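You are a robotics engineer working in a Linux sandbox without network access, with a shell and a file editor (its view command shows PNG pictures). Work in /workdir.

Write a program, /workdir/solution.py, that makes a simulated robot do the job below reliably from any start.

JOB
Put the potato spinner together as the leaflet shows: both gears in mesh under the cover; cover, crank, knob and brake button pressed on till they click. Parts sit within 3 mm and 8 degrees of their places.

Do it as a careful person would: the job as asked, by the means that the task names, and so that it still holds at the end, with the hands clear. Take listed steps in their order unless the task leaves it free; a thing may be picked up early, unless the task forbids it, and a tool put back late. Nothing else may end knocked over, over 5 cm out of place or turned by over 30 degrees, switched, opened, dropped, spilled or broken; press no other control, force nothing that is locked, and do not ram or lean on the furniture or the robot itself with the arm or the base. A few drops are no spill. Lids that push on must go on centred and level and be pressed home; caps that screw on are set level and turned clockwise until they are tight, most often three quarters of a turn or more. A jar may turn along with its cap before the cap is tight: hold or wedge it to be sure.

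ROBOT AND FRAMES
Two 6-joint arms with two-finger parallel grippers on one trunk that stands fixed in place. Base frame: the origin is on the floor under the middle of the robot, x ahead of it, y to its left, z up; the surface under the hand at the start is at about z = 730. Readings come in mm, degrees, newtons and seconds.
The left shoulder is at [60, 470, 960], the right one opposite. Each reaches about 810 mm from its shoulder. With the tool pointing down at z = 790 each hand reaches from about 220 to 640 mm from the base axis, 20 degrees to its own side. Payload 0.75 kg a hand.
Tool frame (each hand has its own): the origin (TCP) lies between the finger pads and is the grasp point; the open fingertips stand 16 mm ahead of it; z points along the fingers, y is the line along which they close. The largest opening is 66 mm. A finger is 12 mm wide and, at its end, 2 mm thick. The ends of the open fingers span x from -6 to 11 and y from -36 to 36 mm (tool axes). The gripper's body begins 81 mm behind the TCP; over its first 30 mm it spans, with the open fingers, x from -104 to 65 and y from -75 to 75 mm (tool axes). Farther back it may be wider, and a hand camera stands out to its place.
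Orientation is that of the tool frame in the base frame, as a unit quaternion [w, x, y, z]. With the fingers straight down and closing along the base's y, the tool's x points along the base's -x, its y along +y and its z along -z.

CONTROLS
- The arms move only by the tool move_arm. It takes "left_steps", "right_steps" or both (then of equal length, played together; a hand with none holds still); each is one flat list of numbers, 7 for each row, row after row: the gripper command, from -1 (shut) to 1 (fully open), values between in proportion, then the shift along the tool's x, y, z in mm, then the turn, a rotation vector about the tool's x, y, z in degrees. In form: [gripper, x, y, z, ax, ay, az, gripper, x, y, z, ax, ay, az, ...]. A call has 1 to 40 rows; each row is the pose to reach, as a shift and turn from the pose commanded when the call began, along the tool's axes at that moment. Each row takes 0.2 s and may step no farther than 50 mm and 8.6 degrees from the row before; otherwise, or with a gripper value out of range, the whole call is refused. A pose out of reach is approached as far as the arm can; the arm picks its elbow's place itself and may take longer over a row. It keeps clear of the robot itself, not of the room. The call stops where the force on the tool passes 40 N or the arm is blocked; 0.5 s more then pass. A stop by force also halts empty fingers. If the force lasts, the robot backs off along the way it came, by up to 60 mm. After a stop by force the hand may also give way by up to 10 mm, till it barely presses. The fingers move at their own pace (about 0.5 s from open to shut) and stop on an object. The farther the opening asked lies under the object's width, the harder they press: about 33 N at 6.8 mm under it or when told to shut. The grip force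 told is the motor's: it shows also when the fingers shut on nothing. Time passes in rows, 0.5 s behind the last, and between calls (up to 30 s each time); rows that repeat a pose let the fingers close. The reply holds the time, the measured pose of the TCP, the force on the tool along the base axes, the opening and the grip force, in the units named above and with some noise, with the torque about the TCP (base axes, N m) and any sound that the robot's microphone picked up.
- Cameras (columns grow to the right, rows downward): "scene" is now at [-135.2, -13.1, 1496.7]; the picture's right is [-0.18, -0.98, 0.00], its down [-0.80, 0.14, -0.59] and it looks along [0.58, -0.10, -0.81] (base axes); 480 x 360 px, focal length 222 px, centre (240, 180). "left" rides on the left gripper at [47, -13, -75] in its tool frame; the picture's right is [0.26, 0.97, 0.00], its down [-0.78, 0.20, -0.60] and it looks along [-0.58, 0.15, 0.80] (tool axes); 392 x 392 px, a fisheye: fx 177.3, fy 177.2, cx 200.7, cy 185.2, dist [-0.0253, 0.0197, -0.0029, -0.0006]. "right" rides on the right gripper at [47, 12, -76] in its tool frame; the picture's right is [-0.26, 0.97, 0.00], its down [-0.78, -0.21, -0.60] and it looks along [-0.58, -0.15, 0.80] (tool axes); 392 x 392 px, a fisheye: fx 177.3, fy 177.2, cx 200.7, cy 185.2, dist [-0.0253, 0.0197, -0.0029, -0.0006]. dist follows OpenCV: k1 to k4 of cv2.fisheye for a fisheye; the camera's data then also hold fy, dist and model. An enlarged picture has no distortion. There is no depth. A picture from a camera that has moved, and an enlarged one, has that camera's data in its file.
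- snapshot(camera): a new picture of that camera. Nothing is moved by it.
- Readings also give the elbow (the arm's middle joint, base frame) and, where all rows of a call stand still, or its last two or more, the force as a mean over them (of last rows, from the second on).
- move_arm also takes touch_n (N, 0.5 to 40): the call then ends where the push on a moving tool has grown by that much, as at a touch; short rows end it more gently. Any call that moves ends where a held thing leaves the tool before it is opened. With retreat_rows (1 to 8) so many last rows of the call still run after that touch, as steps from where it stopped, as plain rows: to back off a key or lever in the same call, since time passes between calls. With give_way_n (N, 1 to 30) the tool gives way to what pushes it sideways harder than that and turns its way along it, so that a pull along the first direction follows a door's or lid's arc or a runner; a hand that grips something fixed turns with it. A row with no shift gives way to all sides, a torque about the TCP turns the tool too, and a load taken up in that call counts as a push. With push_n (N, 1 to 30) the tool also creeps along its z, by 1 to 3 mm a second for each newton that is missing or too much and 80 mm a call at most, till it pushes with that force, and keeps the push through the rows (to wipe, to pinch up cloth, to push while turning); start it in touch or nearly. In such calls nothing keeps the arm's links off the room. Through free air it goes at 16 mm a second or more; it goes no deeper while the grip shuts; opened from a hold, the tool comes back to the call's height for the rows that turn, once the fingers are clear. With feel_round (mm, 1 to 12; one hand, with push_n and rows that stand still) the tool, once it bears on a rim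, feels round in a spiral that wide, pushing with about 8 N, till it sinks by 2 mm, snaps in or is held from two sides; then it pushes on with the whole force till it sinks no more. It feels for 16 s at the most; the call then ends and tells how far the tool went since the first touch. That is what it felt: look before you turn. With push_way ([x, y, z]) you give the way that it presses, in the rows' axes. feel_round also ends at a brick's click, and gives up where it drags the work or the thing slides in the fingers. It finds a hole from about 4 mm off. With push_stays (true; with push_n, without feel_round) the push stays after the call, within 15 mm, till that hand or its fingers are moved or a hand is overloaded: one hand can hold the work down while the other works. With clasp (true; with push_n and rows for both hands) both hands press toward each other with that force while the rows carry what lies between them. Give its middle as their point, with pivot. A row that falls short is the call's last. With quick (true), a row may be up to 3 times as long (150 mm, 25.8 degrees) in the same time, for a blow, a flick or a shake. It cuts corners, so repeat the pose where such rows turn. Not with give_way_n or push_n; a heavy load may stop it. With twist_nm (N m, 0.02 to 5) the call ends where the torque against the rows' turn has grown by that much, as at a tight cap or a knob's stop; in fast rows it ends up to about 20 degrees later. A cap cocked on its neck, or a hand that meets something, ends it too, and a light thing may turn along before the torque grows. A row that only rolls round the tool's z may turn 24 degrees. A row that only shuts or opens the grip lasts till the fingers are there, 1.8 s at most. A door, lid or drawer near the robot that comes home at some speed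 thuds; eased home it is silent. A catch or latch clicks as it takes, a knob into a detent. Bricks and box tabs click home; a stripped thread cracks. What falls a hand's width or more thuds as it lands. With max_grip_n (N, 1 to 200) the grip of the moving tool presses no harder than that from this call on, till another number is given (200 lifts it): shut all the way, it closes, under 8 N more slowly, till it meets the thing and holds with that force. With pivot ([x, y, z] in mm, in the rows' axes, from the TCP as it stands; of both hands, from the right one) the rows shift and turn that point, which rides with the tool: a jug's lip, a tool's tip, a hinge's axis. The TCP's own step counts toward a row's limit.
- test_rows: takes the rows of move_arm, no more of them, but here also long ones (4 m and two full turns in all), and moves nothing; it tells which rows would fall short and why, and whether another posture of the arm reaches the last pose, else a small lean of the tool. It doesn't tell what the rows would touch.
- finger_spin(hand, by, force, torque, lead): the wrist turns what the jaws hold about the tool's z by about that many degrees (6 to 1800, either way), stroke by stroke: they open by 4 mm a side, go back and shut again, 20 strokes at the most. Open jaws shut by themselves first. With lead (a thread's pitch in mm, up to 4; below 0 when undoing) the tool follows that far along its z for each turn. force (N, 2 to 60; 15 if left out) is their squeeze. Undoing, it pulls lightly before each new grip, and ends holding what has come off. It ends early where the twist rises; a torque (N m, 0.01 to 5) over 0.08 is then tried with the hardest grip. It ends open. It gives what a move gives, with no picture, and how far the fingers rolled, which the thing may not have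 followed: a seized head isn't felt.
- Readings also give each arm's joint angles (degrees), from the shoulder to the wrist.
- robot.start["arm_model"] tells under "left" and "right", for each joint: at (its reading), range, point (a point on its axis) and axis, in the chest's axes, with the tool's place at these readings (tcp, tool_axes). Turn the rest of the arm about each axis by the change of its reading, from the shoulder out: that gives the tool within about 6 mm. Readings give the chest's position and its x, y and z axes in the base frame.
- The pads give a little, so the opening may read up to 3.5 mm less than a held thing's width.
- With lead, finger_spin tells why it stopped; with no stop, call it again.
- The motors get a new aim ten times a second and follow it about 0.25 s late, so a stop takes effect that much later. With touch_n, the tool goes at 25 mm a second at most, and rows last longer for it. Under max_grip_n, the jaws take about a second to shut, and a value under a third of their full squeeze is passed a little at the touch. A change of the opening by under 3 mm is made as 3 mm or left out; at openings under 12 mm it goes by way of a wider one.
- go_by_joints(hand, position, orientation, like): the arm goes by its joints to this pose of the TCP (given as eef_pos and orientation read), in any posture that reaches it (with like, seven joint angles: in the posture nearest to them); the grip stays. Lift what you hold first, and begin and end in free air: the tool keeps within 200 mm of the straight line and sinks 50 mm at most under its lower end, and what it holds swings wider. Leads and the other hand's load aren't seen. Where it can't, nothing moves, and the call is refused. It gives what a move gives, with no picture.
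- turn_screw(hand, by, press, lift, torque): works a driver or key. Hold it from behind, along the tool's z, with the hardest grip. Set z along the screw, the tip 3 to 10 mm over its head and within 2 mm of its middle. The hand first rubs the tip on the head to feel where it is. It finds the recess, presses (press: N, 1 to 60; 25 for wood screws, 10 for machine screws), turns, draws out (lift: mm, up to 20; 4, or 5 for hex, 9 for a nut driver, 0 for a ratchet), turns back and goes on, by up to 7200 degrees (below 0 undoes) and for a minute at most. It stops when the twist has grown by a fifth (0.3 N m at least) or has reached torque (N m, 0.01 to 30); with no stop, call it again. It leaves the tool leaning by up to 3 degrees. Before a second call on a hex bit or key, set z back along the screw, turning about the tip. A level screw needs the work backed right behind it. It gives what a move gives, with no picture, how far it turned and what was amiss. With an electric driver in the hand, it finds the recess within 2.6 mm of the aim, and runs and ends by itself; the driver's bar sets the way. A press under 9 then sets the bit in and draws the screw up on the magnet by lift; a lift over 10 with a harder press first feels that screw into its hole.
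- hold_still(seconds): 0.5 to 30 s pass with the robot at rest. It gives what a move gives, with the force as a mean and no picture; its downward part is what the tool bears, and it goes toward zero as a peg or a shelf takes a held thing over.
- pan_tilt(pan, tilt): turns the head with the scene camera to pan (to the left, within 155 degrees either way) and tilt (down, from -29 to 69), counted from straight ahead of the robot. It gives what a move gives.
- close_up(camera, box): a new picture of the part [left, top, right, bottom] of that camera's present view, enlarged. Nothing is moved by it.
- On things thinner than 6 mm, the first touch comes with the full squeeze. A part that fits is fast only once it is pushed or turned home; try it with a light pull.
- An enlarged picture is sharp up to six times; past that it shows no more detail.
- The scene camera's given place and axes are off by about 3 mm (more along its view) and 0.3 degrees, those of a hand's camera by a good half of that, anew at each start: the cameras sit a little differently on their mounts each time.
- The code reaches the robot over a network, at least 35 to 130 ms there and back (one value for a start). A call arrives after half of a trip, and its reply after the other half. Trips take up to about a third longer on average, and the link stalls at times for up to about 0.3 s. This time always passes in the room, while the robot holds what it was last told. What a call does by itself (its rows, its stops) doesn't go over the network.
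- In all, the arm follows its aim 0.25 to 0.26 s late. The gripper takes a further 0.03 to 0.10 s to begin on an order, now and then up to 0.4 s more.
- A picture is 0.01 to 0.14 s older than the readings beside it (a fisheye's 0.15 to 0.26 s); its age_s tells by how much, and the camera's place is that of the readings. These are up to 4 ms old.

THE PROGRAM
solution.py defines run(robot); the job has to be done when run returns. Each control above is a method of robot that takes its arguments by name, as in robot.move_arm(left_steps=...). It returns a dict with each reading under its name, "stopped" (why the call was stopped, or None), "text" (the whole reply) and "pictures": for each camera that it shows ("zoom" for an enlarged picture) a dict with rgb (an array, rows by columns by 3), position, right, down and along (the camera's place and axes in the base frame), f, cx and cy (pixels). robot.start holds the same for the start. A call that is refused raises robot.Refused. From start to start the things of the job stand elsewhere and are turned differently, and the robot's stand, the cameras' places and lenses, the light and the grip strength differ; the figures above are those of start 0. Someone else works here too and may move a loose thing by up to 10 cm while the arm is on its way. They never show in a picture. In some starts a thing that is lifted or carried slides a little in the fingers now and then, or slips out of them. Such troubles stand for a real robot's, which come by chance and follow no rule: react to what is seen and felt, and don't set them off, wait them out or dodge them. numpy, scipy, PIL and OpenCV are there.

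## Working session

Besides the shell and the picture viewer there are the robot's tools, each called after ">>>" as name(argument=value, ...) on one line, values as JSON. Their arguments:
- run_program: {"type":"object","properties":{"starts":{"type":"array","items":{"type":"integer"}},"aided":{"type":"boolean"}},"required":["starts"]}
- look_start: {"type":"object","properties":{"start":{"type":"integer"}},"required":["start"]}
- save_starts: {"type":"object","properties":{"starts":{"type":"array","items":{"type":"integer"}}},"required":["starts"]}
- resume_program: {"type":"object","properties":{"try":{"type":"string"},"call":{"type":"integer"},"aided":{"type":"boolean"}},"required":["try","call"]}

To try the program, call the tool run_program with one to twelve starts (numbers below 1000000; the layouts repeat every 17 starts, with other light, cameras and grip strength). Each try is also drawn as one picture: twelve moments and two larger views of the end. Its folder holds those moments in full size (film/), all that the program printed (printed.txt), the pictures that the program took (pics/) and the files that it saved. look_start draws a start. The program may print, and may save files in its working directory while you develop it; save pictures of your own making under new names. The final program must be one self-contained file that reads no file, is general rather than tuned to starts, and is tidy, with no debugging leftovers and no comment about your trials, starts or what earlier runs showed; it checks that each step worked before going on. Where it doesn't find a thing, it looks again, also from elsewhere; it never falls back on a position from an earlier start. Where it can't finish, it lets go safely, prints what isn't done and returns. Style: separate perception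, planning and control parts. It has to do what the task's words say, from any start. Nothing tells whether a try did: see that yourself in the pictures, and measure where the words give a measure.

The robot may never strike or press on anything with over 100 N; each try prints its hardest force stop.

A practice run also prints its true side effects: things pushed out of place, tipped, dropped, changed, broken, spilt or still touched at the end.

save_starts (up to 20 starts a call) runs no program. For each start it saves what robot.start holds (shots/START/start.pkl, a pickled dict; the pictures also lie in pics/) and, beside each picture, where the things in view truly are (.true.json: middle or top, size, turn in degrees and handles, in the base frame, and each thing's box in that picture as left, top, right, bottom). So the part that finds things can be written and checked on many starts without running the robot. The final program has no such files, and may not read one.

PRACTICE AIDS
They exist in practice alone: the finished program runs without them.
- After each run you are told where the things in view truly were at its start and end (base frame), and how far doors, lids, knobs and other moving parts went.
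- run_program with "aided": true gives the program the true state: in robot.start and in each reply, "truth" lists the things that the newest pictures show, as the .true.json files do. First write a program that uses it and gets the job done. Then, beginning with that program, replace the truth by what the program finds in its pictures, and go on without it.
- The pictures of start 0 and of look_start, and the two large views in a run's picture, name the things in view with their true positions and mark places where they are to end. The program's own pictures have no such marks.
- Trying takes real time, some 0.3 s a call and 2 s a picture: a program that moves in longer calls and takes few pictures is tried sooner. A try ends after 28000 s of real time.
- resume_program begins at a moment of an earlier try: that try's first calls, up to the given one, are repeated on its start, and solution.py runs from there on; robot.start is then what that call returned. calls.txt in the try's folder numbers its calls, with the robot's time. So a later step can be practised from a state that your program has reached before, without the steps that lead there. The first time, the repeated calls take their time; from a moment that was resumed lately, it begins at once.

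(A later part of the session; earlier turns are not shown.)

View /workdir/pics/sheet0.png

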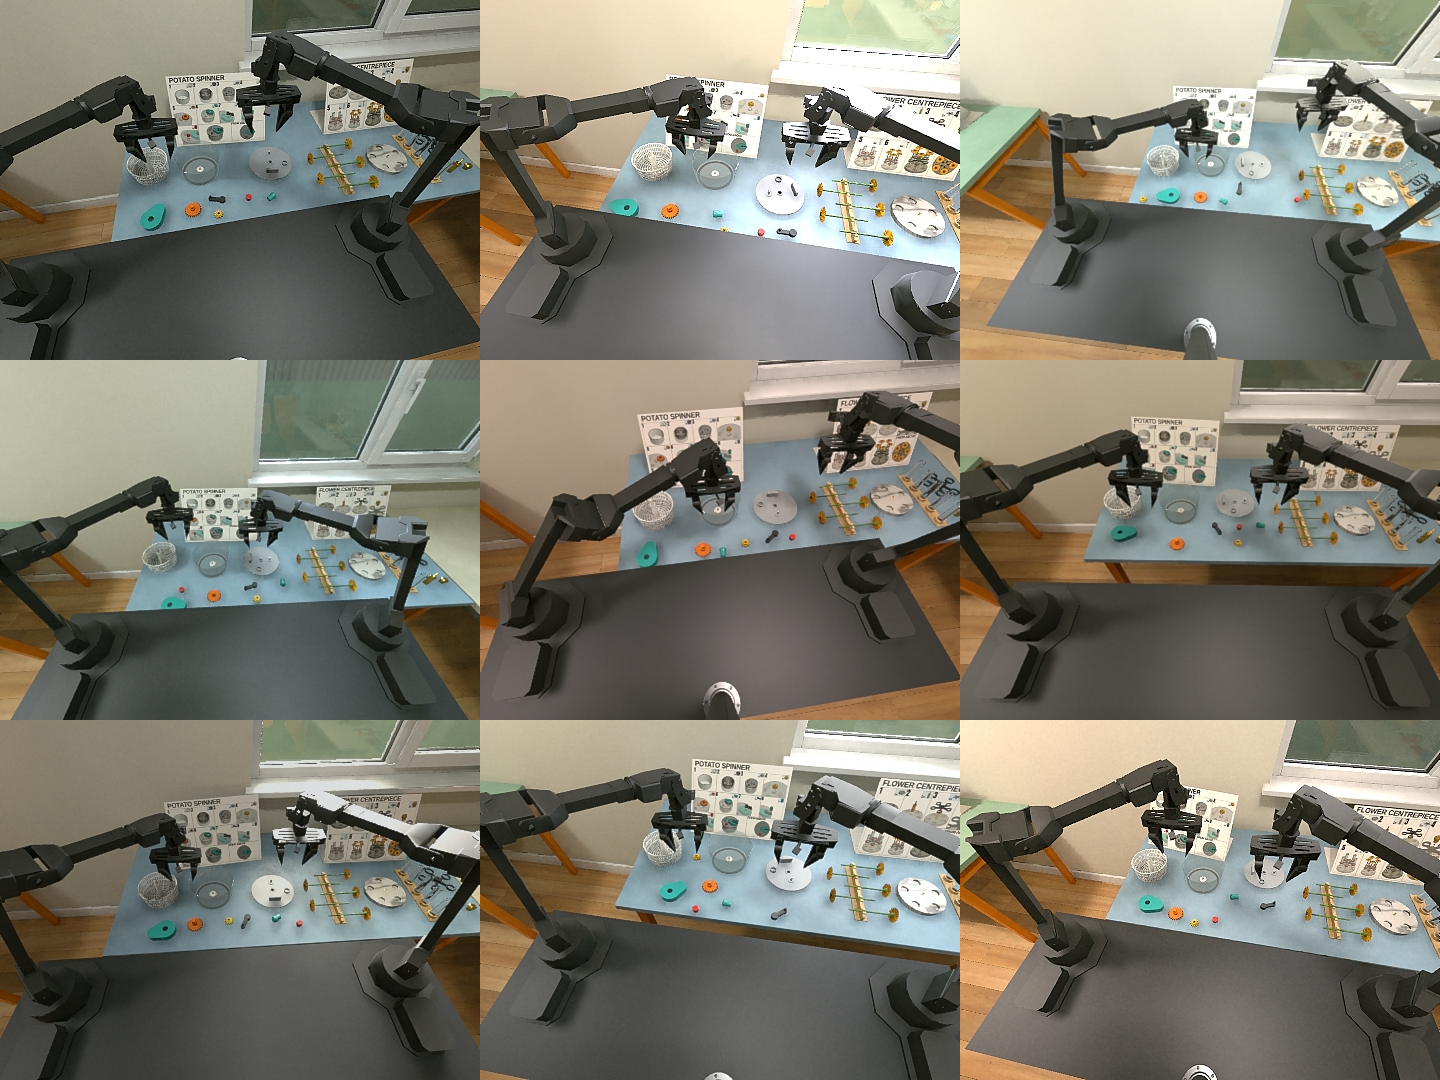

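View /workdir/pics/sheet9.png

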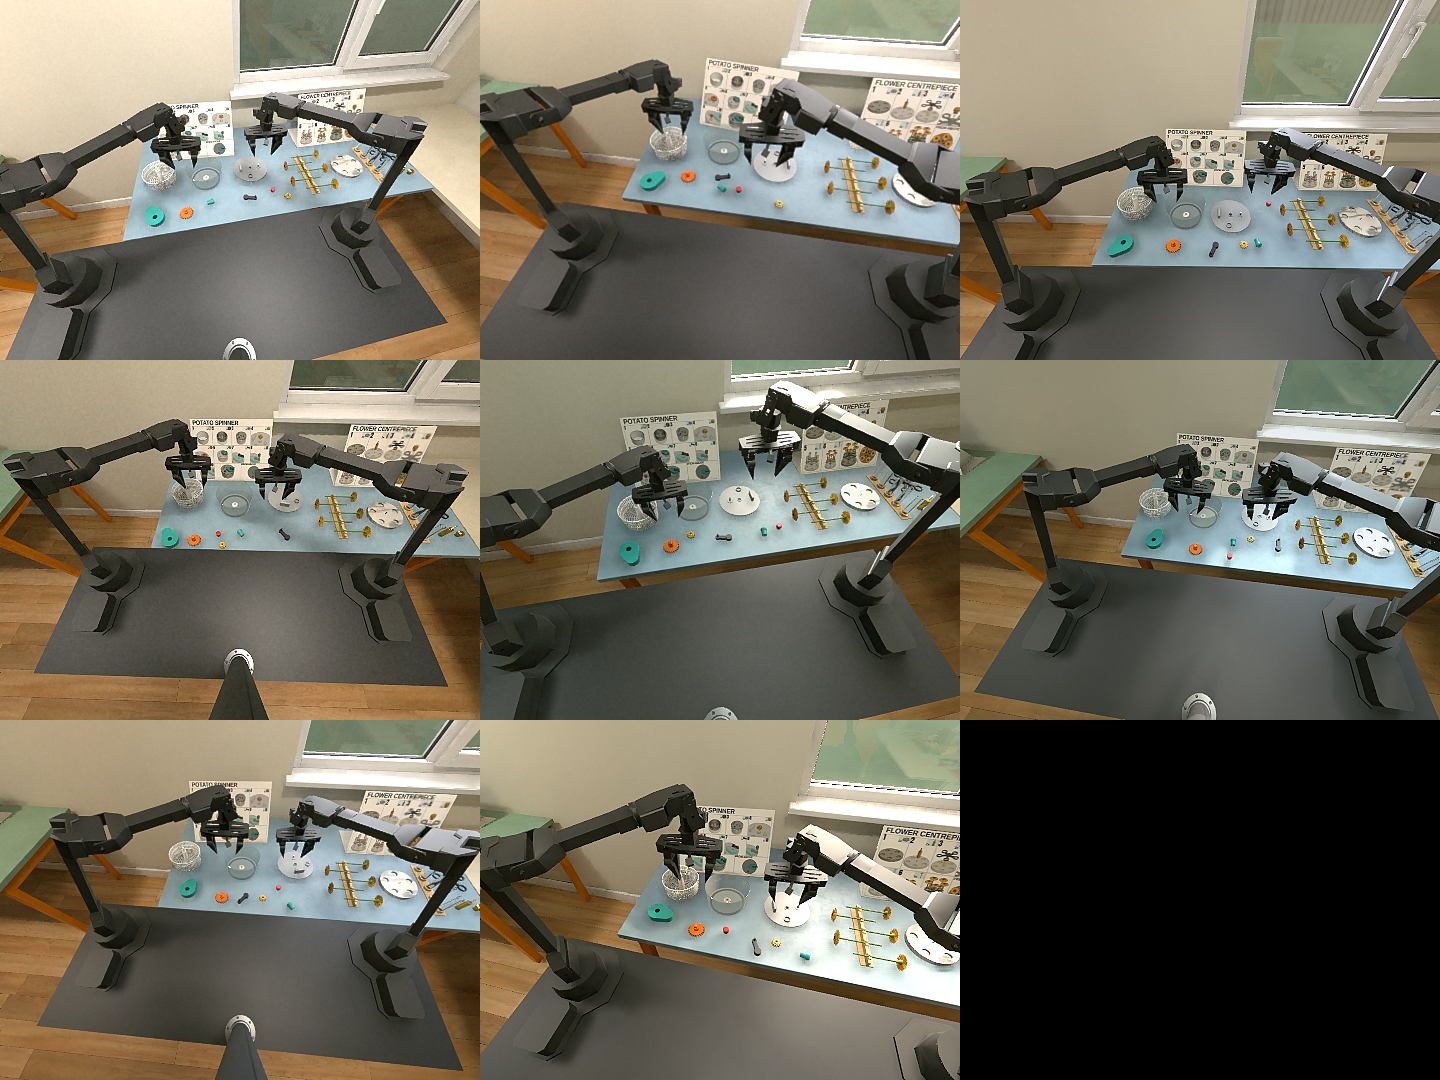

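```bash
mkdir -p /workdir/dev; cd /workdir; cat > solution.py <<'E'
import numpy as np, pickle, os, sys
from scipy.spatial.transform import Rotation as Rot
from PIL import Image
def Rq(q): return Rot.from_quat([q[1],q[2],q[3],q[0]]).as_matrix()
def proj(p,X):
    d=np.asarray(X,float)-p['position']
    x,y,z=d@p['right'],d@p['down'],d@p['along']
    return np.array([p['cx']+p['f']*x/z,p['cy']+p['f']*y/z])
def run(robot):
    print(os.getcwd(), sys.path[:3], [a for a in dir(robot) if not a.startswith('_')])
    s=robot.start
    rows=lambda d:[v for i in range(1,9) for v in (1,d[0]*i/8,d[1]*i/8,d[2]*i/8,0,0,0)]
    r=robot.move_arm(left_steps=rows([0,300,0]),right_steps=rows([0,-250,0]))
    print(r['text']); print(r.keys(), r['pictures'].keys())
    r=robot.pan_tilt(pan=5,tilt=45)
    print(r['text']); print(r.keys(), r['pictures'].keys())
    r=robot.snapshot(camera='scene')
    print(r['text']); print(r.keys(), r['pictures'].keys())
    p=r['pictures']['scene']
    T={t['name']:t for t in r['truth']}
    print(T)
    c=proj(p,T['spinner leaflet']['centre'])
    b=T['spinner leaflet']['box']
    r=robot.close_up(camera='scene',box=b)
    print(r['text']); print({k:(v if k!='rgb' else v.shape) for k,v in r['pictures']['zoom'].items()})
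    l,t,rr,bb=b
    w=(rr-l);h=bb-t
    for i in range(2):
        for j in range(2):
            robot.close_up(camera='scene',box=[l+i*w*0.45,t+j*h*0.4,l+i*w*0.45+w*0.55,t+j*h*0.4+h*0.6])
    for n in ['spinner bowl','spinner basket','spinner lid','large gear','gear cover','spinner crank','crank knob']:
        b=T[n]['box']
        robot.close_up(camera='scene',box=[b[0]-5,b[1]-5,b[2]+5,b[3]+5])
E
```

```text
(no output)
```

>>> run_program(starts=[1], aided=true)

```text
start 1: the program crashed; ended at 4 s after 3 calls; force stops 0; side effects: none; picture: runs/003_start1/film.png
truly, at the start (base frame, mm): spinner bowl middle [471.0, 127.0, 777.0], turned -173.0 degrees; spinner basket middle [466.0, 387.0, 782.0], turned -101.0 degrees; spinner lid middle [415.0, -139.0, 749.0], turned 107.0 degrees; small gear middle [221.0, 50.0, 738.0], turned 173.0 degrees; large gear middle [269.0, 260.0, 747.0], turned 61.0 degrees; gear cover middle [247.0, 430.0, 742.0], turned -96.0 degrees; spinner crank middle [254.0, -166.0, 744.0], turned 90.0 degrees; crank knob middle [282.0, 84.0, 743.0], turned -81.0 degrees; brake button middle [236.0, -77.0, 742.0], turned 115.0 degrees; yellow silk gerbera middle [335.0, -362.0, 759.0], turned 106.0 degrees; yellow silk gerbera middle [445.0, -362.0, 759.0], turned 106.0 degrees; wooden flower rest middle [390.0, -392.0, 746.0], turned -90.0 degrees; spinner leaflet middle [691.0, 171.0, 863.0], turned -91.0 degrees; yellow silk gerbera middle [280.0, -422.0, 759.0], turned -74.0 degrees; yellow silk gerbera middle [390.0, -422.0, 759.0], turned -74.0 degrees
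truly, at the end (base frame, mm): spinner bowl middle [471.0, 127.0, 777.0], turned -173.0 degrees; spinner basket middle [466.0, 387.0, 782.0], turned -101.0 degrees; spinner lid middle [415.0, -139.0, 749.0], turned 107.0 degrees; small gear middle [221.0, 50.0, 738.0], turned 173.0 degrees; large gear middle [269.0, 260.0, 747.0], turned 61.0 degrees; gear cover middle [247.0, 430.0, 742.0], turned -96.0 degrees; spinner crank middle [254.0, -166.0, 744.0], turned 90.0 degrees; crank knob middle [282.0, 84.0, 743.0], turned -81.0 degrees; brake button middle [236.0, -77.0, 742.0], turned 115.0 degrees; yellow silk gerbera middle [280.0, -422.0, 759.0], turned -74.0 degrees; yellow silk gerbera middle [335.0, -362.0, 759.0], turned 106.0 degrees; yellow silk gerbera middle [390.0, -422.0, 759.0], turned -74.0 degrees; wooden flower rest middle [390.0, -392.0, 746.0], turned -90.0 degrees; yellow silk gerbera middle [445.0, -362.0, 759.0], turned 106.0 degrees; yellow silk gerbera middle [500.0, -422.0, 759.0], turned -74.0 degrees; marble foot middle [400.0, -635.0, 745.0], turned 0.0 degrees
ow', 'chest position', 'chest axes', 'head pan, tilt', 'truth', 'pictures']) dict_keys([])
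taken
dict_keys(['stopped', 'text', 'taken', 'truth', 'pictures']) dict_keys(['scene'])
{'spinner bowl': {'name': 'spinner bowl', 'centre': [471.0, 127.0, 777.0], 'size': [184.0, 184.0, 94.0], 'yaw': -173.0, 'tilt': 0, 'foot_top_z': [730.0, 824.0]}, 'spinner basket': {'name': 'spinner basket', 'centre': [466.0, 387.0, 782.0], 'size': [160.0, 160.0, 104.0], 'yaw': -101.0, 'tilt': 0, 'foot_top_z': [730.0, 834.0]}, 'spinner lid': {'name': 'spinner lid', 'centre': [415.0, -139.0, 749.0], 'size': [190.0, 190.0, 38.0], 'yaw': 107.0, 'tilt': 0, 'foot_top_z': [730.0, 768.0]}, 'small gear': {'name': 'small gear', 'centre': [221.0, 50.0, 738.0], 'size': [34.0, 34.0, 16.0], 'yaw': 173.0, 'tilt': 0, 'foot_top_z': [730.0, 746.0]}, 'large gear': {'name': 'large gear', 'centre': [269.0, 260.0, 747.0], 'size': [64.0, 64.0, 34.0], 'yaw': 61.0, 'tilt': 0, 'foot_top_z': [730.0, 764.0]}, 'gear cover': {'name': 'gear cover', 'centre': [247.0, 430.0, 742.0], 'size': [108.0, 77.0, 24.0], 'yaw': -96.0, 'tilt': 0, 'foot_top_z': [730.0, 754.0]}, 'spinner crank': {'name': 'spinner crank', 'centre': [254.0, -166.0, 744.0], 'size': [68.0, 26.0, 28.0], 'yaw': 90.0, 'tilt': 0, 'foot_top_z': [730.0, 758.0]}, 'crank knob': {'name': 'crank knob', 'centre': [282.0, 84.0, 743.0], 'size': [27.0, 27.0, 34.0], 'yaw': -81.0, 'tilt': 84, 'foot_top_z': [727.0, 758.0]}, 'brake button': {'name': 'brake button', 'centre': [236.0, -77.0, 742.0], 'size': [24.0, 24.0, 24.0], 'yaw': 115.0, 'tilt': 0, 'foot_top_z': [730.0, 754.0]}, 'yellow silk gerbera': {'name': 'yellow silk gerbera', 'centre': [500.0, -422.0, 759.0], 'size': [57.0, 60.0, 164.0], 'yaw': -74.0, 'tilt': 90, 'foot_top_z': [730.0, 787.0]}, 'wooden flower rest': {'name': 'wooden flower rest', 'centre': [390.0, -392.0, 746.0], 'size': [44.0, 270.0, 33.0], 'yaw':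 -90.0, 'tilt': 0, 'foot_top_z': [730.0, 763.0]}, 'marble foot': {'name': 'marble foot', 'centre': [400.0, -635.0, 745.0], 'size': [170.0, 170.0, 31.0], 'yaw': 0.0, 'tilt': 0, 'foot_top_z': [730.0, 761.0]}}
Traceback (most recent call last):
  File "solution.py", line 22, in run
    c=proj(p,T['spinner leaflet']['centre'])
             ~^^^^^^^^^^^^^^^^^^^
KeyError: 'spinner leaflet'
```

```bash
cd /workdir; ls -R runs/003_start1; cat runs/003_start1/printed.txt | cut -c1-600 | head -70; cat runs/003_start1/calls.txt
```

```text
runs/003_start1:
calls.txt
film
film.png
pics
printed.txt
solution.py

runs/003_start1/film:
00_0s.png
01_0s.png
02_0s.png
03_4s.png
04_4s.png
05_4s.png
06_4s.png
07_4s.png
08_4s.png
09_4s.png
10_4s.png
11_4s.png

runs/003_start1/pics:
000_left.json
000_left.png
000_right.json
000_right.png
000_scene.json
000_scene.png
003_scene.json
003_scene.png
time_s: 2.2
left_eef_pos: [321.7, 450.3, 1016.7]
left_orientation: [-0.009, 0.0, 1.0, 0.001]
left_contact_force: [5.8, -0.9, 1.7]
left_wrist_torque: [-0.07, -0.1, 0.1]
left_finger_gap: 66.1
left_grip_force: 0.0
left_joint angles: [4.3, -16.9, 0.0, 116.1, 0.0, 81.9, 4.2]
left_elbow: [30.0, 471.9, 1263.9]
right_eef_pos: [322.4, -397.3, 1041.8]
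right_orientation: [-0.009, -0.001, 1.0, -0.002]
right_contact_force: [5.3, 2.1, 2.4]
right_wrist_torque: [-0.02, -0.07, -0.08]
right_finger_gap: 66.1
right_grip_force: 0.0
right_joint angles: [15.4, -15.5, 0.0, 110.0, 0.1, 86.5, 15.2]
right_elbow: [38.0, -476.0, 1265.1]
left joints allow a turn about the tool's z of: [170.0, -170.0]
right joints allow a turn about the tool's z of: [160.0, -190.0]
chest position: [0.2, -0.1, 959.9]
chest axes: [[1.0, 0.0, 0.0], [0.0, 1.0, 0.0], [0.0, 0.0, 1.0]]
head pan, tilt: [9.4, 52.4]
dict_keys(['stopped', 'text', 'time_s', 'left_eef_pos', 'left_orientation', 'left_contact_force', 'left_wrist_torque', 'left_finger_gap', 'left_grip_force', 'left_joint angles', 'left_elbow', 'right_eef_pos', 'right_orientation', 'right_contact_force', 'right_wrist_torque', 'right_finger_gap', 'right_grip_force', 'right_joint angles', 'right_elbow', "left joints allow a turn about the tool's z of", "right joints allow a turn about the tool's z of", 'chest position', 'chest axes', 'head pan, tilt', 'truth', 'pictures']) dict_keys([])
time_s: 3.4
left_eef_pos: [321.4, 450.5, 1016.7]
left_orientation: [-0.009, 0.002, 1.0, 0.001]
left_contact_force: [5.6, -1.3, 1.8]
left_wrist_torque: [-0.03, -0.05, 0.06]
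left_finger_gap: 66.1
left_grip_force: 0.1
left_joint angles: [4.3, -16.9, 0.0, 116.1, 0.0, 81.9, 4.0]
left_elbow: [30.0, 471.9, 1263.9]
right_eef_pos: [322.0, -397.6, 1041.6]
right_orientation: [-0.009, -0.002, 1.0, -0.002]
right_contact_force: [5.1, 3.1, 1.9]
right_wrist_torque: [-0.02, -0.05, -0.08]
right_finger_gap: 66.1
right_grip_force: 0.1
right_joint angles: [15.4, -15.6, 0.0, 110.1, 0.1, 86.5, 15.1]
right_elbow: [38.0, -476.0, 1265.1]
chest position: [0.2, -0.1, 959.9]
chest axes: [[1.0, 0.0, 0.0], [0.0, 1.0, 0.0], [0.0, 0.0, 1.0]]
head pan, tilt: [5.1, 45.0]
dict_keys(['stopped', 'text', 'time_s', 'left_eef_pos', 'left_orientation', 'left_contact_force', 'left_wrist_torque', 'left_finger_gap', 'left_grip_force', 'left_joint angles', 'left_elbow', 'right_eef_pos', 'right_orientation', 'right_contact_force', 'right_wrist_torque', 'right_finger_gap', 'right_grip_force', 'right_joint angles', 'right_elbow', 'chest position', 'chest axes', 'head pan, tilt', 'truth', 'pictures']) dict_keys([])
taken
dict_keys(['stopped', 'text', 'taken', 'truth', 'pictures']) dict_keys(['scene'])
{'spinner bowl': {'name': 'spinner bowl', 'centre': [471.0, 127.0, 777.0], 'size': [184.0, 184.0, 94.0], 'yaw': -173.0, 'tilt': 0, 'foot_top_z': [730.0, 824.0]}, 'spinner basket': {'name': 'spinner basket', 'centre': [466.0, 387.0, 782.0], 'size': [160.0, 160.0, 104.0], 'yaw': -101.0, 'tilt': 0, 'foot_top_z': [730.0, 834.0]}, 'spinner lid': {'name': 'spinner lid', 'centre': [415.0, -139.0, 749.0], 'size': [190.0, 190.0, 38.0], 'yaw': 107.0, 'tilt': 0, 'foot_top_z': [730.0, 768.0]}, 'small gear': {'name': 'small gear', 'centre': [221.0, 50.0, 738.0], 'size': [34.0, 34.0, 16.0], 'yaw': 173.0, 't
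Traceback (most recent call last):
  File "solution.py", line 22, in run
    c=proj(p,T['spinner leaflet']['centre'])
             ~^^^^^^^^^^^^^^^^^^^
KeyError: 'spinner leaflet'
1 2.2 s move_arm
2 3.4 s pan_tilt
3 3.5 s snapshot
```

```bash
cd /workdir; cat > solution.py <<'E'
import numpy as np
def proj(p,X):
    d=np.asarray(X,float)-p['position']
    x,y,z=d@p['right'],d@p['down'],d@p['along']
    return np.array([p['cx']+p['f']*x/z,p['cy']+p['f']*y/z])
def run(robot):
    rows=lambda d:[v for i in range(1,9) for v in (1,d[0]*i/8,d[1]*i/8,d[2]*i/8,0,0,0)]
    r=robot.move_arm(left_steps=rows([0,350,0]),right_steps=rows([0,-250,0]))
    r=robot.pan_tilt(pan=10,tilt=45)
    r=robot.snapshot(camera='scene')
    p=r['pictures']['scene']
    T={t['name']:t for t in r['truth']}
    c=proj(p,[691,171,863])
    b=[c[0]-58,c[1]-45,c[0]+58,c[1]+42]
    r=robot.close_up(camera='scene',box=b)
    print(r['text']); print({k:(v if k!='rgb' else v.shape) for k,v in r['pictures']['zoom'].items()})
    l,t,rr,bb=b
    w=(rr-l);h=bb-t
    for i in range(2):
        for j in range(2):
            r=robot.close_up(camera='scene',box=[l+i*w*0.45,t+j*h*0.4,l+i*w*0.45+w*0.55,t+j*h*0.4+h*0.6])
            print(r['text']); print({k:(v if k!='rgb' else v.shape) for k,v in r['pictures']['zoom'].items()})
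    for n in ['spinner bowl','spinner basket','spinner lid','large gear','gear cover','spinner crank','crank knob']:
        c=proj(p,T[n]['centre'])
        robot.close_up(camera='scene',box=[c[0]-40,c[1]-30,c[0]+40,c[1]+30])
E
```

```text
(no output)
```

>>> run_program(starts=[1], aided=true)

```text
start 1: the program ran to its end; ended at 5 s after 15 calls; force stops 0; side effects: none; picture: runs/004_start1/film.png
truly, at the start (base frame, mm): spinner bowl middle [471.0, 127.0, 777.0], turned -173.0 degrees; spinner basket middle [466.0, 387.0, 782.0], turned -101.0 degrees; spinner lid middle [415.0, -139.0, 749.0], turned 107.0 degrees; small gear middle [221.0, 50.0, 738.0], turned 173.0 degrees; large gear middle [269.0, 260.0, 747.0], turned 61.0 degrees; gear cover middle [247.0, 430.0, 742.0], turned -96.0 degrees; spinner crank middle [254.0, -166.0, 744.0], turned 90.0 degrees; crank knob middle [282.0, 84.0, 743.0], turned -81.0 degrees; brake button middle [236.0, -77.0, 742.0], turned 115.0 degrees; yellow silk gerbera middle [335.0, -362.0, 759.0], turned 106.0 degrees; yellow silk gerbera middle [445.0, -362.0, 759.0], turned 106.0 degrees; wooden flower rest middle [390.0, -392.0, 746.0], turned -90.0 degrees; spinner leaflet middle [691.0, 171.0, 863.0], turned -91.0 degrees; yellow silk gerbera middle [280.0, -422.0, 759.0], turned -74.0 degrees; yellow silk gerbera middle [390.0, -422.0, 759.0], turned -74.0 degrees
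truly, at the end (base frame, mm): spinner bowl middle [471.0, 127.0, 777.0], turned -173.0 degrees; spinner basket middle [466.0, 387.0, 782.0], turned -101.0 degrees; spinner lid middle [415.0, -139.0, 749.0], turned 107.0 degrees; small gear middle [221.0, 50.0, 738.0], turned 173.0 degrees; large gear middle [269.0, 260.0, 747.0], turned 61.0 degrees; gear cover middle [247.0, 430.0, 742.0], turned -96.0 degrees; spinner crank middle [254.0, -166.0, 744.0], turned 90.0 degrees; crank knob middle [282.0, 84.0, 743.0], turned -81.0 degrees; brake button middle [236.0, -77.0, 742.0], turned 115.0 degrees; yellow silk gerbera middle [280.0, -422.0, 759.0], turned -74.0 degrees; yellow silk gerbera middle [335.0, -362.0, 759.0], turned 106.0 degrees; yellow silk gerbera middle [390.0, -422.0, 759.0], turned -74.0 degrees; wooden flower rest middle [390.0, -392.0, 746.0], turned -90.0 degrees; yellow silk gerbera middle [445.0, -362.0, 759.0], turned 106.0 degrees; yellow silk gerbera middle [500.0, -422.0, 759.0], turned -74.0 degrees; marble foot middle [400.0, -635.0, 745.0], turned 0.0 degrees
4.14 times; it has an f, cx and cy of its own
{'position': array([-126.9,   13.9, 1509.1]), 'right': array([ 0.172 , -0.9851,  0.    ]), 'down': array([-0.696 , -0.1215, -0.7077]), 'along': array([ 0.6971,  0.1217, -0.7066]), 'f': 967.3, 'cx': 252.8, 'cy': 307.4, 'age_s': 0.019, 'rgb': (360, 480, 3)}
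6.90 times; it has an f, cx and cy of its own
{'position': array([-126.9,   13.9, 1509.1]), 'right': array([ 0.172 , -0.9851,  0.    ]), 'down': array([-0.696 , -0.1215, -0.7077]), 'along': array([ 0.6971,  0.1217, -0.7066]), 'f': 1612.2, 'cx': 441.4, 'cy': 512.4, 'age_s': 0.026, 'rgb': (360, 480, 3)}
6.90 times; it has an f, cx and cy of its own
{'position': array([-126.9,   13.9, 1509.1]), 'right': array([ 0.172 , -0.9851,  0.    ]), 'down': array([-0.696 , -0.1215, -0.7077]), 'along': array([ 0.6971,  0.1217, -0.7066]), 'f': 1612.2, 'cx': 441.4, 'cy': 272.4, 'age_s': 0.025, 'rgb': (360, 480, 3)}
6.90 times; it has an f, cx and cy of its own
{'position': array([-126.9,   13.9, 1509.1]), 'right': array([ 0.172 , -0.9851,  0.    ]), 'down': array([-0.696 , -0.1215, -0.7077]), 'along': array([ 0.6971,  0.1217, -0.7066]), 'f': 1612.2, 'cx': 81.4, 'cy': 512.4, 'age_s': 0.045, 'rgb': (360, 480, 3)}
6.90 times; it has an f, cx and cy of its own
{'position': array([-126.9,   13.9, 1509.1]), 'right': array([ 0.172 , -0.9851,  0.    ]), 'down': array([-0.696 , -0.1215, -0.7077]), 'along': array([ 0.6971,  0.1217, -0.7066]), 'f': 1612.2, 'cx': 81.4, 'cy': 272.4, 'age_s': 0.042, 'rgb': (360, 480, 3)}
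```

```bash
cd /workdir; ls runs/004_start1/pics; cat > dev/sheet.py <<'E'
import sys
from PIL import Image
def sheet(files,out,cols=2,scale=1.0):
    ims=[Image.open(f).convert('RGB') for f in files]
    w=int(max(i.width for i in ims)*scale);h=int(max(i.height for i in ims)*scale)
    rows=(len(ims)+cols-1)//cols
    W=Image.new('RGB',(w*cols,h*rows))
    for i,im in enumerate(ims):
        W.paste(im.resize((int(im.width*scale),int(im.height*scale)),Image.LANCZOS),((i%cols)*w,(i//cols)*h))
    W.save(out)
if __name__=='__main__':
    sheet(sys.argv[4:],sys.argv[1],int(sys.argv[2]),float(sys.argv[3]))
E
P=runs/004_start1/pics; python3 dev/sheet.py pics/a.png 2 1.7 $P/005_zoom.png $P/007_zoom.png $P/006_zoom.png $P/008_zoom.png;  python3 dev/sheet.py pics/b.png 3 1.1 $P/004_zoom.png $P/009_zoom.png $P/01?_zoom.png
```

```text
000_left.json
000_left.png
000_right.json
000_right.png
000_scene.json
000_scene.png
003_scene.json
003_scene.png
004_zoom.json
004_zoom.png
005_zoom.json
005_zoom.png
006_zoom.json
006_zoom.png
007_zoom.json
007_zoom.png
008_zoom.json
008_zoom.png
009_zoom.json
009_zoom.png
010_zoom.json
010_zoom.png
011_zoom.json
011_zoom.png
012_zoom.json
012_zoom.png
013_zoom.json
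013_zoom.png
014_zoom.json
014_zoom.png
015_zoom.json
015_zoom.png
```

View /workdir/pics/a.png

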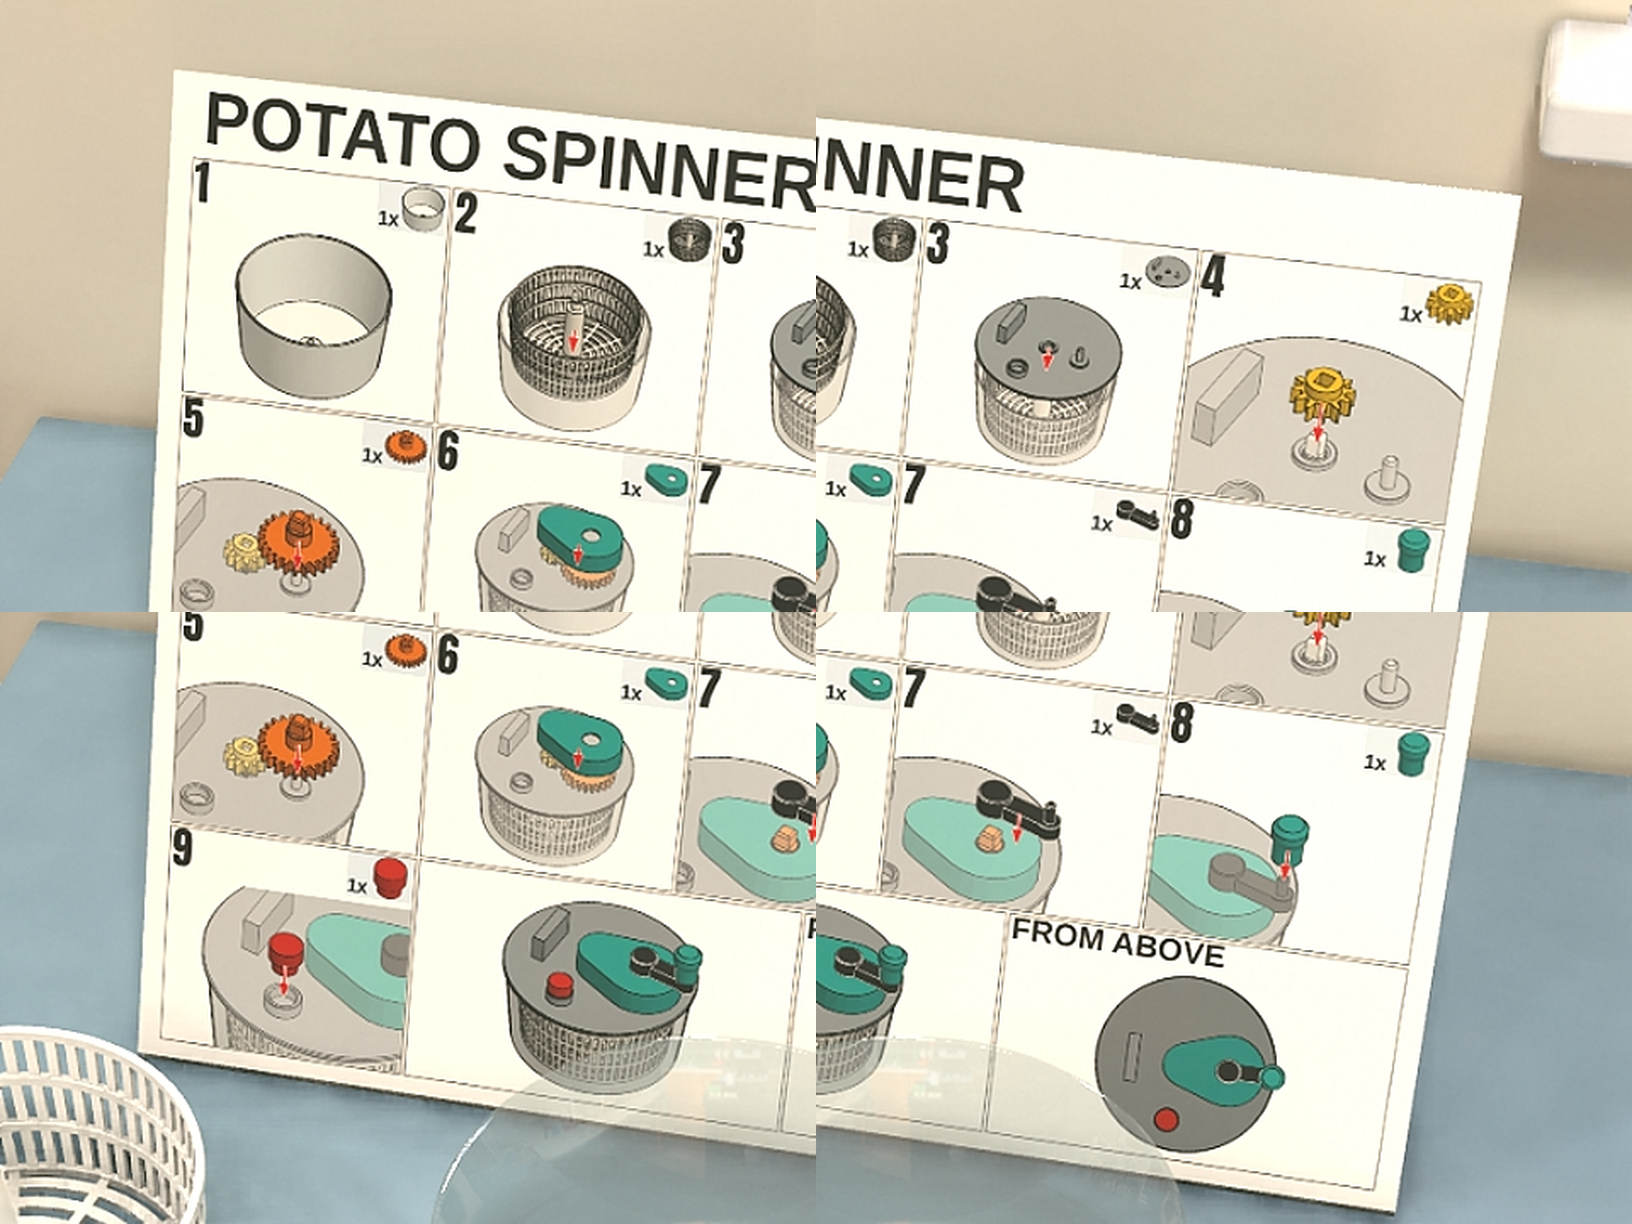

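View /workdir/pics/b.png

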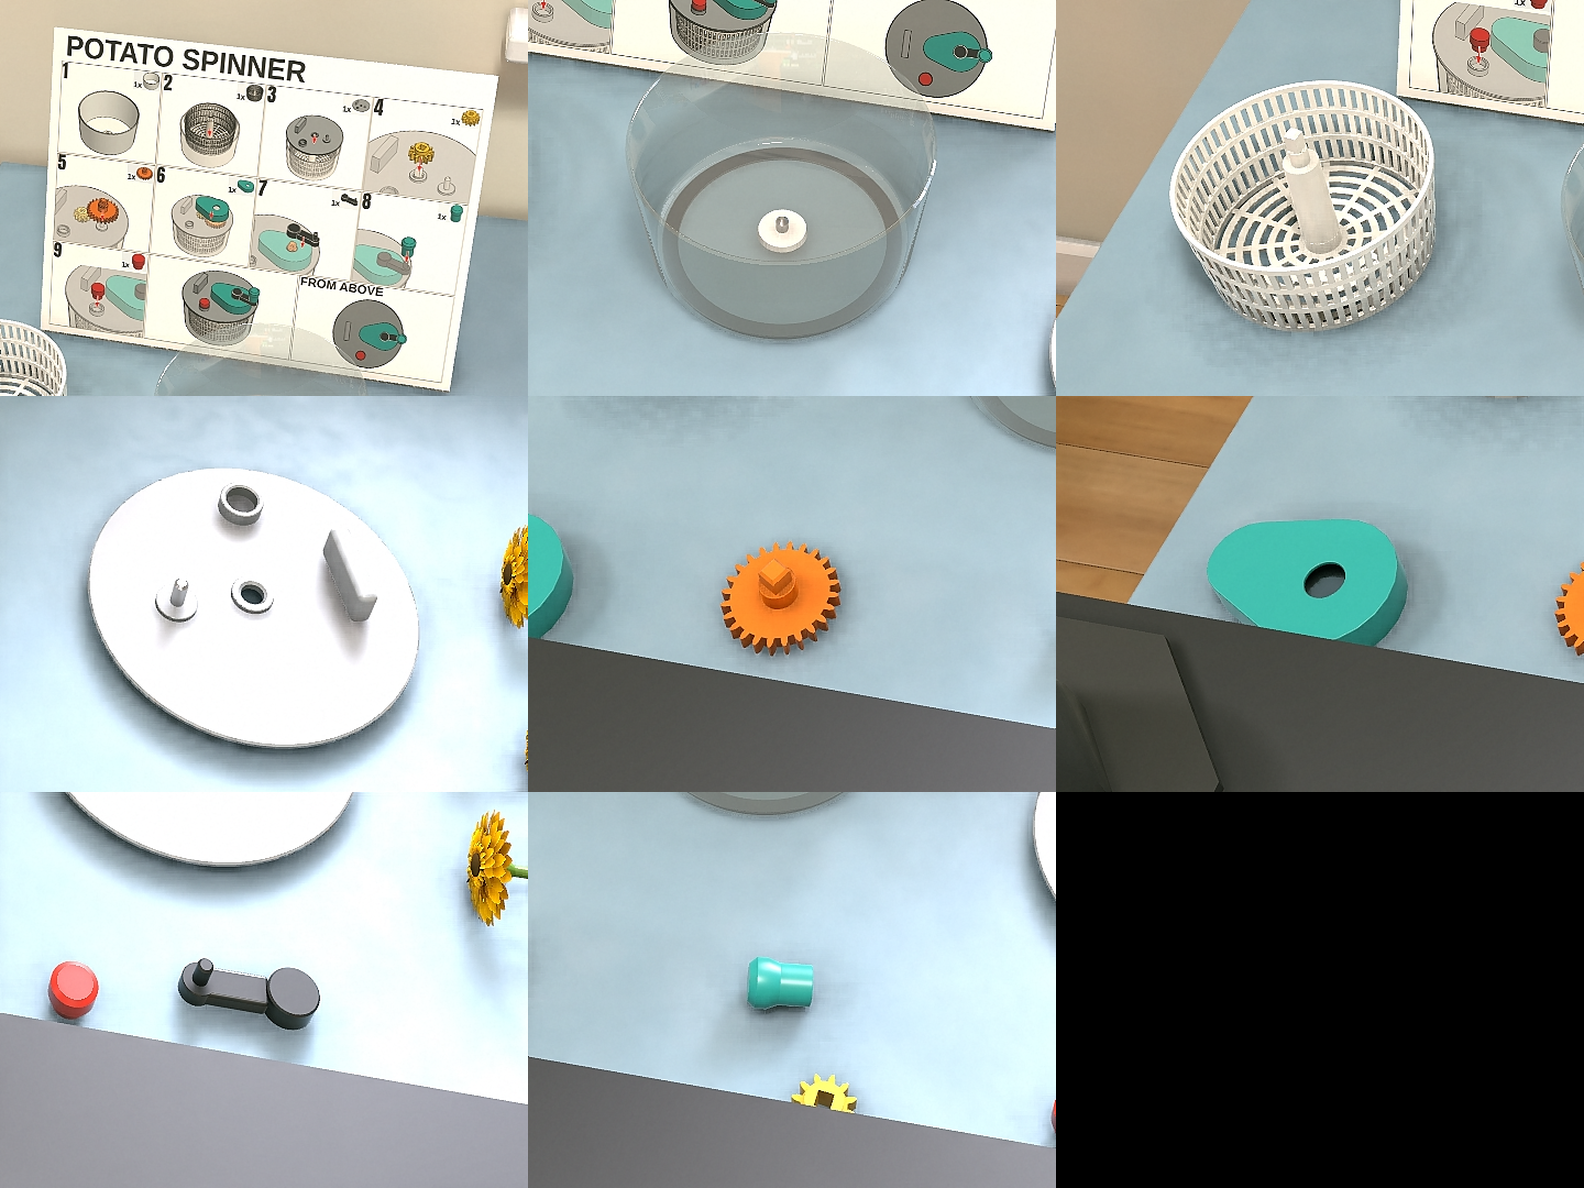

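```bash
cd /workdir
cat > dev/lib0.py <<'E'
import numpy as np, pickle, os
from scipy.spatial.transform import Rotation as Rot
def Rq(q): return Rot.from_quat([q[1],q[2],q[3],q[0]]).as_matrix()
def qR(R):
    q=Rot.from_matrix(R).as_quat(); return [q[3],q[0],q[1],q[2]]
def rv(v): return Rot.from_rotvec(np.radians(v)).as_matrix()
def lg(R): return np.degrees(Rot.from_matrix(R).as_rotvec())
def T_(R,p):
    T=np.eye(4);T[:3,:3]=R;T[:3,3]=p;return T
def inv(T): return T_(T[:3,:3].T,-T[:3,:3].T@T[:3,3])
DOWN=np.diag([-1.,1,-1])
def ori(yaw=0,tilt=0):
    "yaw: direction the camera looks to; tilt>0: fingers point that way too"
    return rv([0,0,yaw])@rv([0,-tilt,0])@DOWN
def pose(r,h): return T_(Rq(r[h+'_orientation']),r[h+'_eef_pos'])
def proj(p,X):
    d=np.asarray(X,float)-p['position']
    x,y,z=d@p['right'],d@p['down'],d@p['along']
    if p.get('model')=='fisheye':
        r=np.hypot(x,y)+1e-12;th=np.arctan2(r,z);k=p['dist']
        t=th*(1+k[0]*th**2+k[1]*th**4+k[2]*th**6+k[3]*th**8)
        return np.stack([p['cx']+p['f']*t*x/r,p['cy']+p['fy']*t*y/r],-1)
    return np.stack([p['cx']+p['f']*x/z,p['cy']+p['f']*y/z],-1)
class Kin:
    J=[0,1,3,4,5,6]
    def __init__(s,start,h):
        m=start['arm_model'][h]
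        C=T_(np.array(start['chest axes']).T,start['chest position'])
        s.at=np.array(m['at'])[s.J]; s.rng=np.array(m['range'])[s.J]
        s.pt=np.array(m['point'])[s.J]@C[:3,:3].T+C[:3,3]
        ax=np.array(m['axis'])[s.J]@C[:3,:3].T; s.ax=ax/np.linalg.norm(ax,axis=1)[:,None]
        s.T0=C@T_(Rot.from_matrix(np.array(m['tool_axes']).T).as_matrix(),m['tcp'])
    def fk(s,q,full=False):
        T=np.eye(4);P=[];A=[]
        for i in range(6):
            P.append(T[:3,:3]@s.pt[i]+T[:3,3]);A.append(T[:3,:3]@s.ax[i])
            R=rv(s.ax[i]*(q[i]-s.at[i]));T=T@T_(R,s.pt[i]-R@s.pt[i])
        T=T@s.T0
        return (T,np.array(P),np.array(A)) if full else T
    def jac(s,q):
        T,P,A=s.fk(q,True)
        return np.vstack([np.cross(A,T[:3,3]-P).T*np.pi/180,A.T])
    def ik(s,T,q0):
        q=np.array(q0,float)
        for _ in range(100):
            C=s.fk(q);e=np.r_[T[:3,3]-C[:3,3],lg(T[:3,:3]@C[:3,:3].T)]
            if np.abs(e).max()<1e-2:return q
            J=s.jac(q);d=np.linalg.solve(J.T@J+0.01*np.eye(6),J.T@e)
            q=np.clip(q+d*min(1,20/np.abs(d).max()),s.rng[:,0],s.rng[:,1])
        return None
class Bot:
    def __init__(s,robot):
        s.robot=robot;s.r=robot.start;s.g={'left':1,'right':1};s.log=[];s.truth={}
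        if 'arm_model' in robot.start: s.kin={h:Kin(robot.start,h) for h in s.g}
        s.note(robot.start)
    def note(s,r):
        for t in r.get('truth',[]) or []: s.truth[t['name']]=t
        return r
    def q(s,h): return np.array(s.r[h+'_joint angles'])[Kin.J]
    def T(s,h): return pose(s.r,h)
    def rows(s,h,rows,**k):
        s.r=s.note(s.robot.move_arm(**{h+'_steps':[float(v) for r in rows for v in r]},**k))
        s.log.append(('move',h,rows,k,{a:b for a,b in s.r.items() if a!='pictures'}))
        return s.r
    def go(s,h,T,step=35,astep=7,hold=1,**k):
        D=inv(s.T(h))@T;p=D[:3,3];w=lg(D[:3,:3])
        n=int(max(1,np.ceil(np.linalg.norm(p)/step),np.ceil(np.linalg.norm(w)/astep)))
        if n+hold>40:
            s.rows(h,[[s.g[h],*(p*i/n),*(w*i/n)] for i in range(1,31)],**k);return s.go(h,T,step,astep,hold,**k)
        return s.rows(h,[[s.g[h],*(p*min(i,n)/n),*(w*min(i,n)/n)] for i in range(1,n+1+hold)],**k)
    def grip(s,h,g,**k):
        s.g[h]=g;return s.rows(h,[[g,0,0,0,0,0,0]]*2,**k)
    def snap(s,c,tag=''):
        r=s.note(s.robot.snapshot(camera=c));p=r['pictures'][c]
        s.log.append(('pic',c,tag,p,{a:b for a,b in s.r.items() if a!='pictures'},r.get('truth')));return p
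    def zoom(s,c,box,tag=''):
        r=s.note(s.robot.close_up(camera=c,box=[float(b) for b in box]));p=r['pictures']['zoom']
        s.log.append(('zoom',c,tag,p,{a:b for a,b in s.r.items() if a!='pictures'},r.get('truth'),box));return p
    def save(s,n='log.pkl'): pickle.dump(dict(start=s.robot.start,log=s.log),open(n,'wb'))
E
python3 - <<'E'
import sys;sys.path.insert(0,'/workdir/dev')
from lib0 import *
np.set_printoptions(precision=2,suppress=True,linewidth=150)
for n in (0,1,5):
  s=pickle.load(open(f'/workdir/shots/{n}/start.pkl','rb'))
  for h in ('left','right'):
    k=Kin(s,h)
    T,P,A=k.fk(np.zeros(6),True)
    print(n,h);print(np.c_[P,A]);print(T[:3])
    p=s['pictures'][h];C=T_(np.c_[p['right'],p['down'],p['along']],p['position'])
    print((inv(pose(s,h))@C)[:3].round(3).tolist(),p['f'],p['fy'],p['cx'],p['cy'],p['dist'])
E
```

```text
0 left
[[  60.01  470.02  911.8     0.      0.     -1.  ]
 [  60.01  470.02  959.9    -0.      1.      0.  ]
 [ 119.59  470.09 1259.92   -0.      1.      0.  ]
 [ 119.64  470.   1459.87   -0.      0.     -1.  ]
 [ 119.66  470.06 1559.88   -0.      1.      0.  ]
 [ 119.62  470.05 1664.6     0.      0.     -1.  ]]
[[   1.      0.     -0.    119.54]
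 [  -0.      1.     -0.    469.98]
 [   0.      0.      1.   1759.62]]
[[0.256, -0.776, -0.577, 47.724], [0.967, 0.205, 0.153, -12.295], [-0.001, -0.597, 0.802, -74.745]] 177.3 177.2 200.7 185.2 [-0.03  0.02 -0.   -0.  ]
0 right
[[  60.39 -469.98  911.9     0.      0.      1.  ]
 [  60.39 -469.98  959.9    -0.      1.      0.  ]
 [ 119.93 -469.97 1259.9    -0.      1.      0.  ]
 [ 119.89 -469.95 1459.97   -0.     -0.      1.  ]
 [ 119.9  -469.9  1559.89   -0.      1.     -0.  ]
 [ 119.92 -469.97 1664.61   -0.      0.      1.  ]]
[[   1.     -0.     -0.    119.81]
 [   0.      1.      0.   -469.87]
 [   0.     -0.      1.   1759.63]]
[[-0.257, -0.776, -0.576, 47.724], [0.966, -0.207, -0.153, 13.525], [-0.0, -0.596, 0.803, -75.427]] 177.3 177.2 200.7 185.2 [-0.03  0.02 -0.   -0.  ]
1 left
[[  60.2   469.9   911.9     0.      0.     -1.  ]
 [  60.2   469.9   959.9     0.      1.      0.  ]
 [ 119.71  469.89 1259.85    0.      1.     -0.  ]
 [ 119.65  469.89 1459.89   -0.     -0.     -1.  ]
 [ 119.66  469.96 1559.91    0.      1.     -0.  ]
 [ 119.68  469.96 1664.64   -0.     -0.     -1.  ]]
[[   1.      0.     -0.    119.64]
 [  -0.      1.      0.    469.93]
 [   0.     -0.      1.   1759.67]]
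[[0.256, -0.776, -0.576, 48.128], [0.967, 0.206, 0.152, -12.24], [0.001, -0.596, 0.803, -75.065]] 177.3 177.2 200.7 185.2 [-0.03  0.02 -0.   -0.  ]
1 right
[[  60.2  -470.1   911.8     0.      0.      1.  ]
 [  60.2  -470.1   959.9    -0.      1.      0.  ]
 [ 119.77 -470.15 1259.85   -0.      1.     -0.  ]
 [ 119.7  -470.08 1459.88    0.      0.      1.  ]
 [ 119.71 -470.15 1559.84   -0.      1.      0.  ]
 [ 119.76 -470.1  1664.57    0.      0.      1.  ]]
[[   1.     -0.     -0.    119.69]
 [   0.      1.      0.   -470.08]
 [   0.     -0.      1.   1759.6 ]]
[[-0.256, -0.775, -0.577, 48.326], [0.967, -0.206, -0.153, 13.227], [-0.0, -0.597, 0.802, -75.284]] 177.3 177.2 200.7 185.2 [-0.03  0.02 -0.   -0.  ]
5 left
[[  60.    469.8   912.2     0.      0.     -1.  ]
 [  60.    469.8   960.2     0.      1.      0.  ]
 [ 119.55  469.75 1260.22    0.      1.     -0.  ]
 [ 119.64  469.75 1460.25   -0.     -0.     -1.  ]
 [ 119.59  469.83 1560.26    0.      1.      0.  ]
 [ 119.6   469.82 1664.98   -0.      0.     -1.  ]]
[[   1.      0.     -0.    119.58]
 [  -0.      1.     -0.    469.83]
 [   0.      0.      1.   1760.  ]]
[[0.257, -0.774, -0.578, 47.082], [0.966, 0.206, 0.154, -13.386], [0.0, -0.598, 0.801, -75.322]] 177.3 177.2 200.7 185.2 [-0.03  0.02 -0.   -0.  ]
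5 right
[[  60.   -470.2   912.1     0.      0.      1.  ]
 [  60.   -470.2   960.2     0.      1.      0.  ]
 [ 119.52 -470.22 1260.2     0.      1.     -0.  ]
 [ 119.5  -470.21 1460.2    -0.      0.      1.  ]
 [ 119.54 -470.24 1560.24   -0.      1.      0.  ]
 [ 119.53 -470.21 1664.96   -0.     -0.      1.  ]]
[[   1.     -0.     -0.    119.51]
 [   0.      1.     -0.   -470.22]
 [   0.      0.      1.   1759.99]]
[[-0.255, -0.775, -0.578, 47.262], [0.967, -0.205, -0.152, 11.03], [-0.001, -0.598, 0.802, -75.214]] 177.3 177.2 200.7 185.2 [-0.03  0.02 -0.   -0.  ]
```

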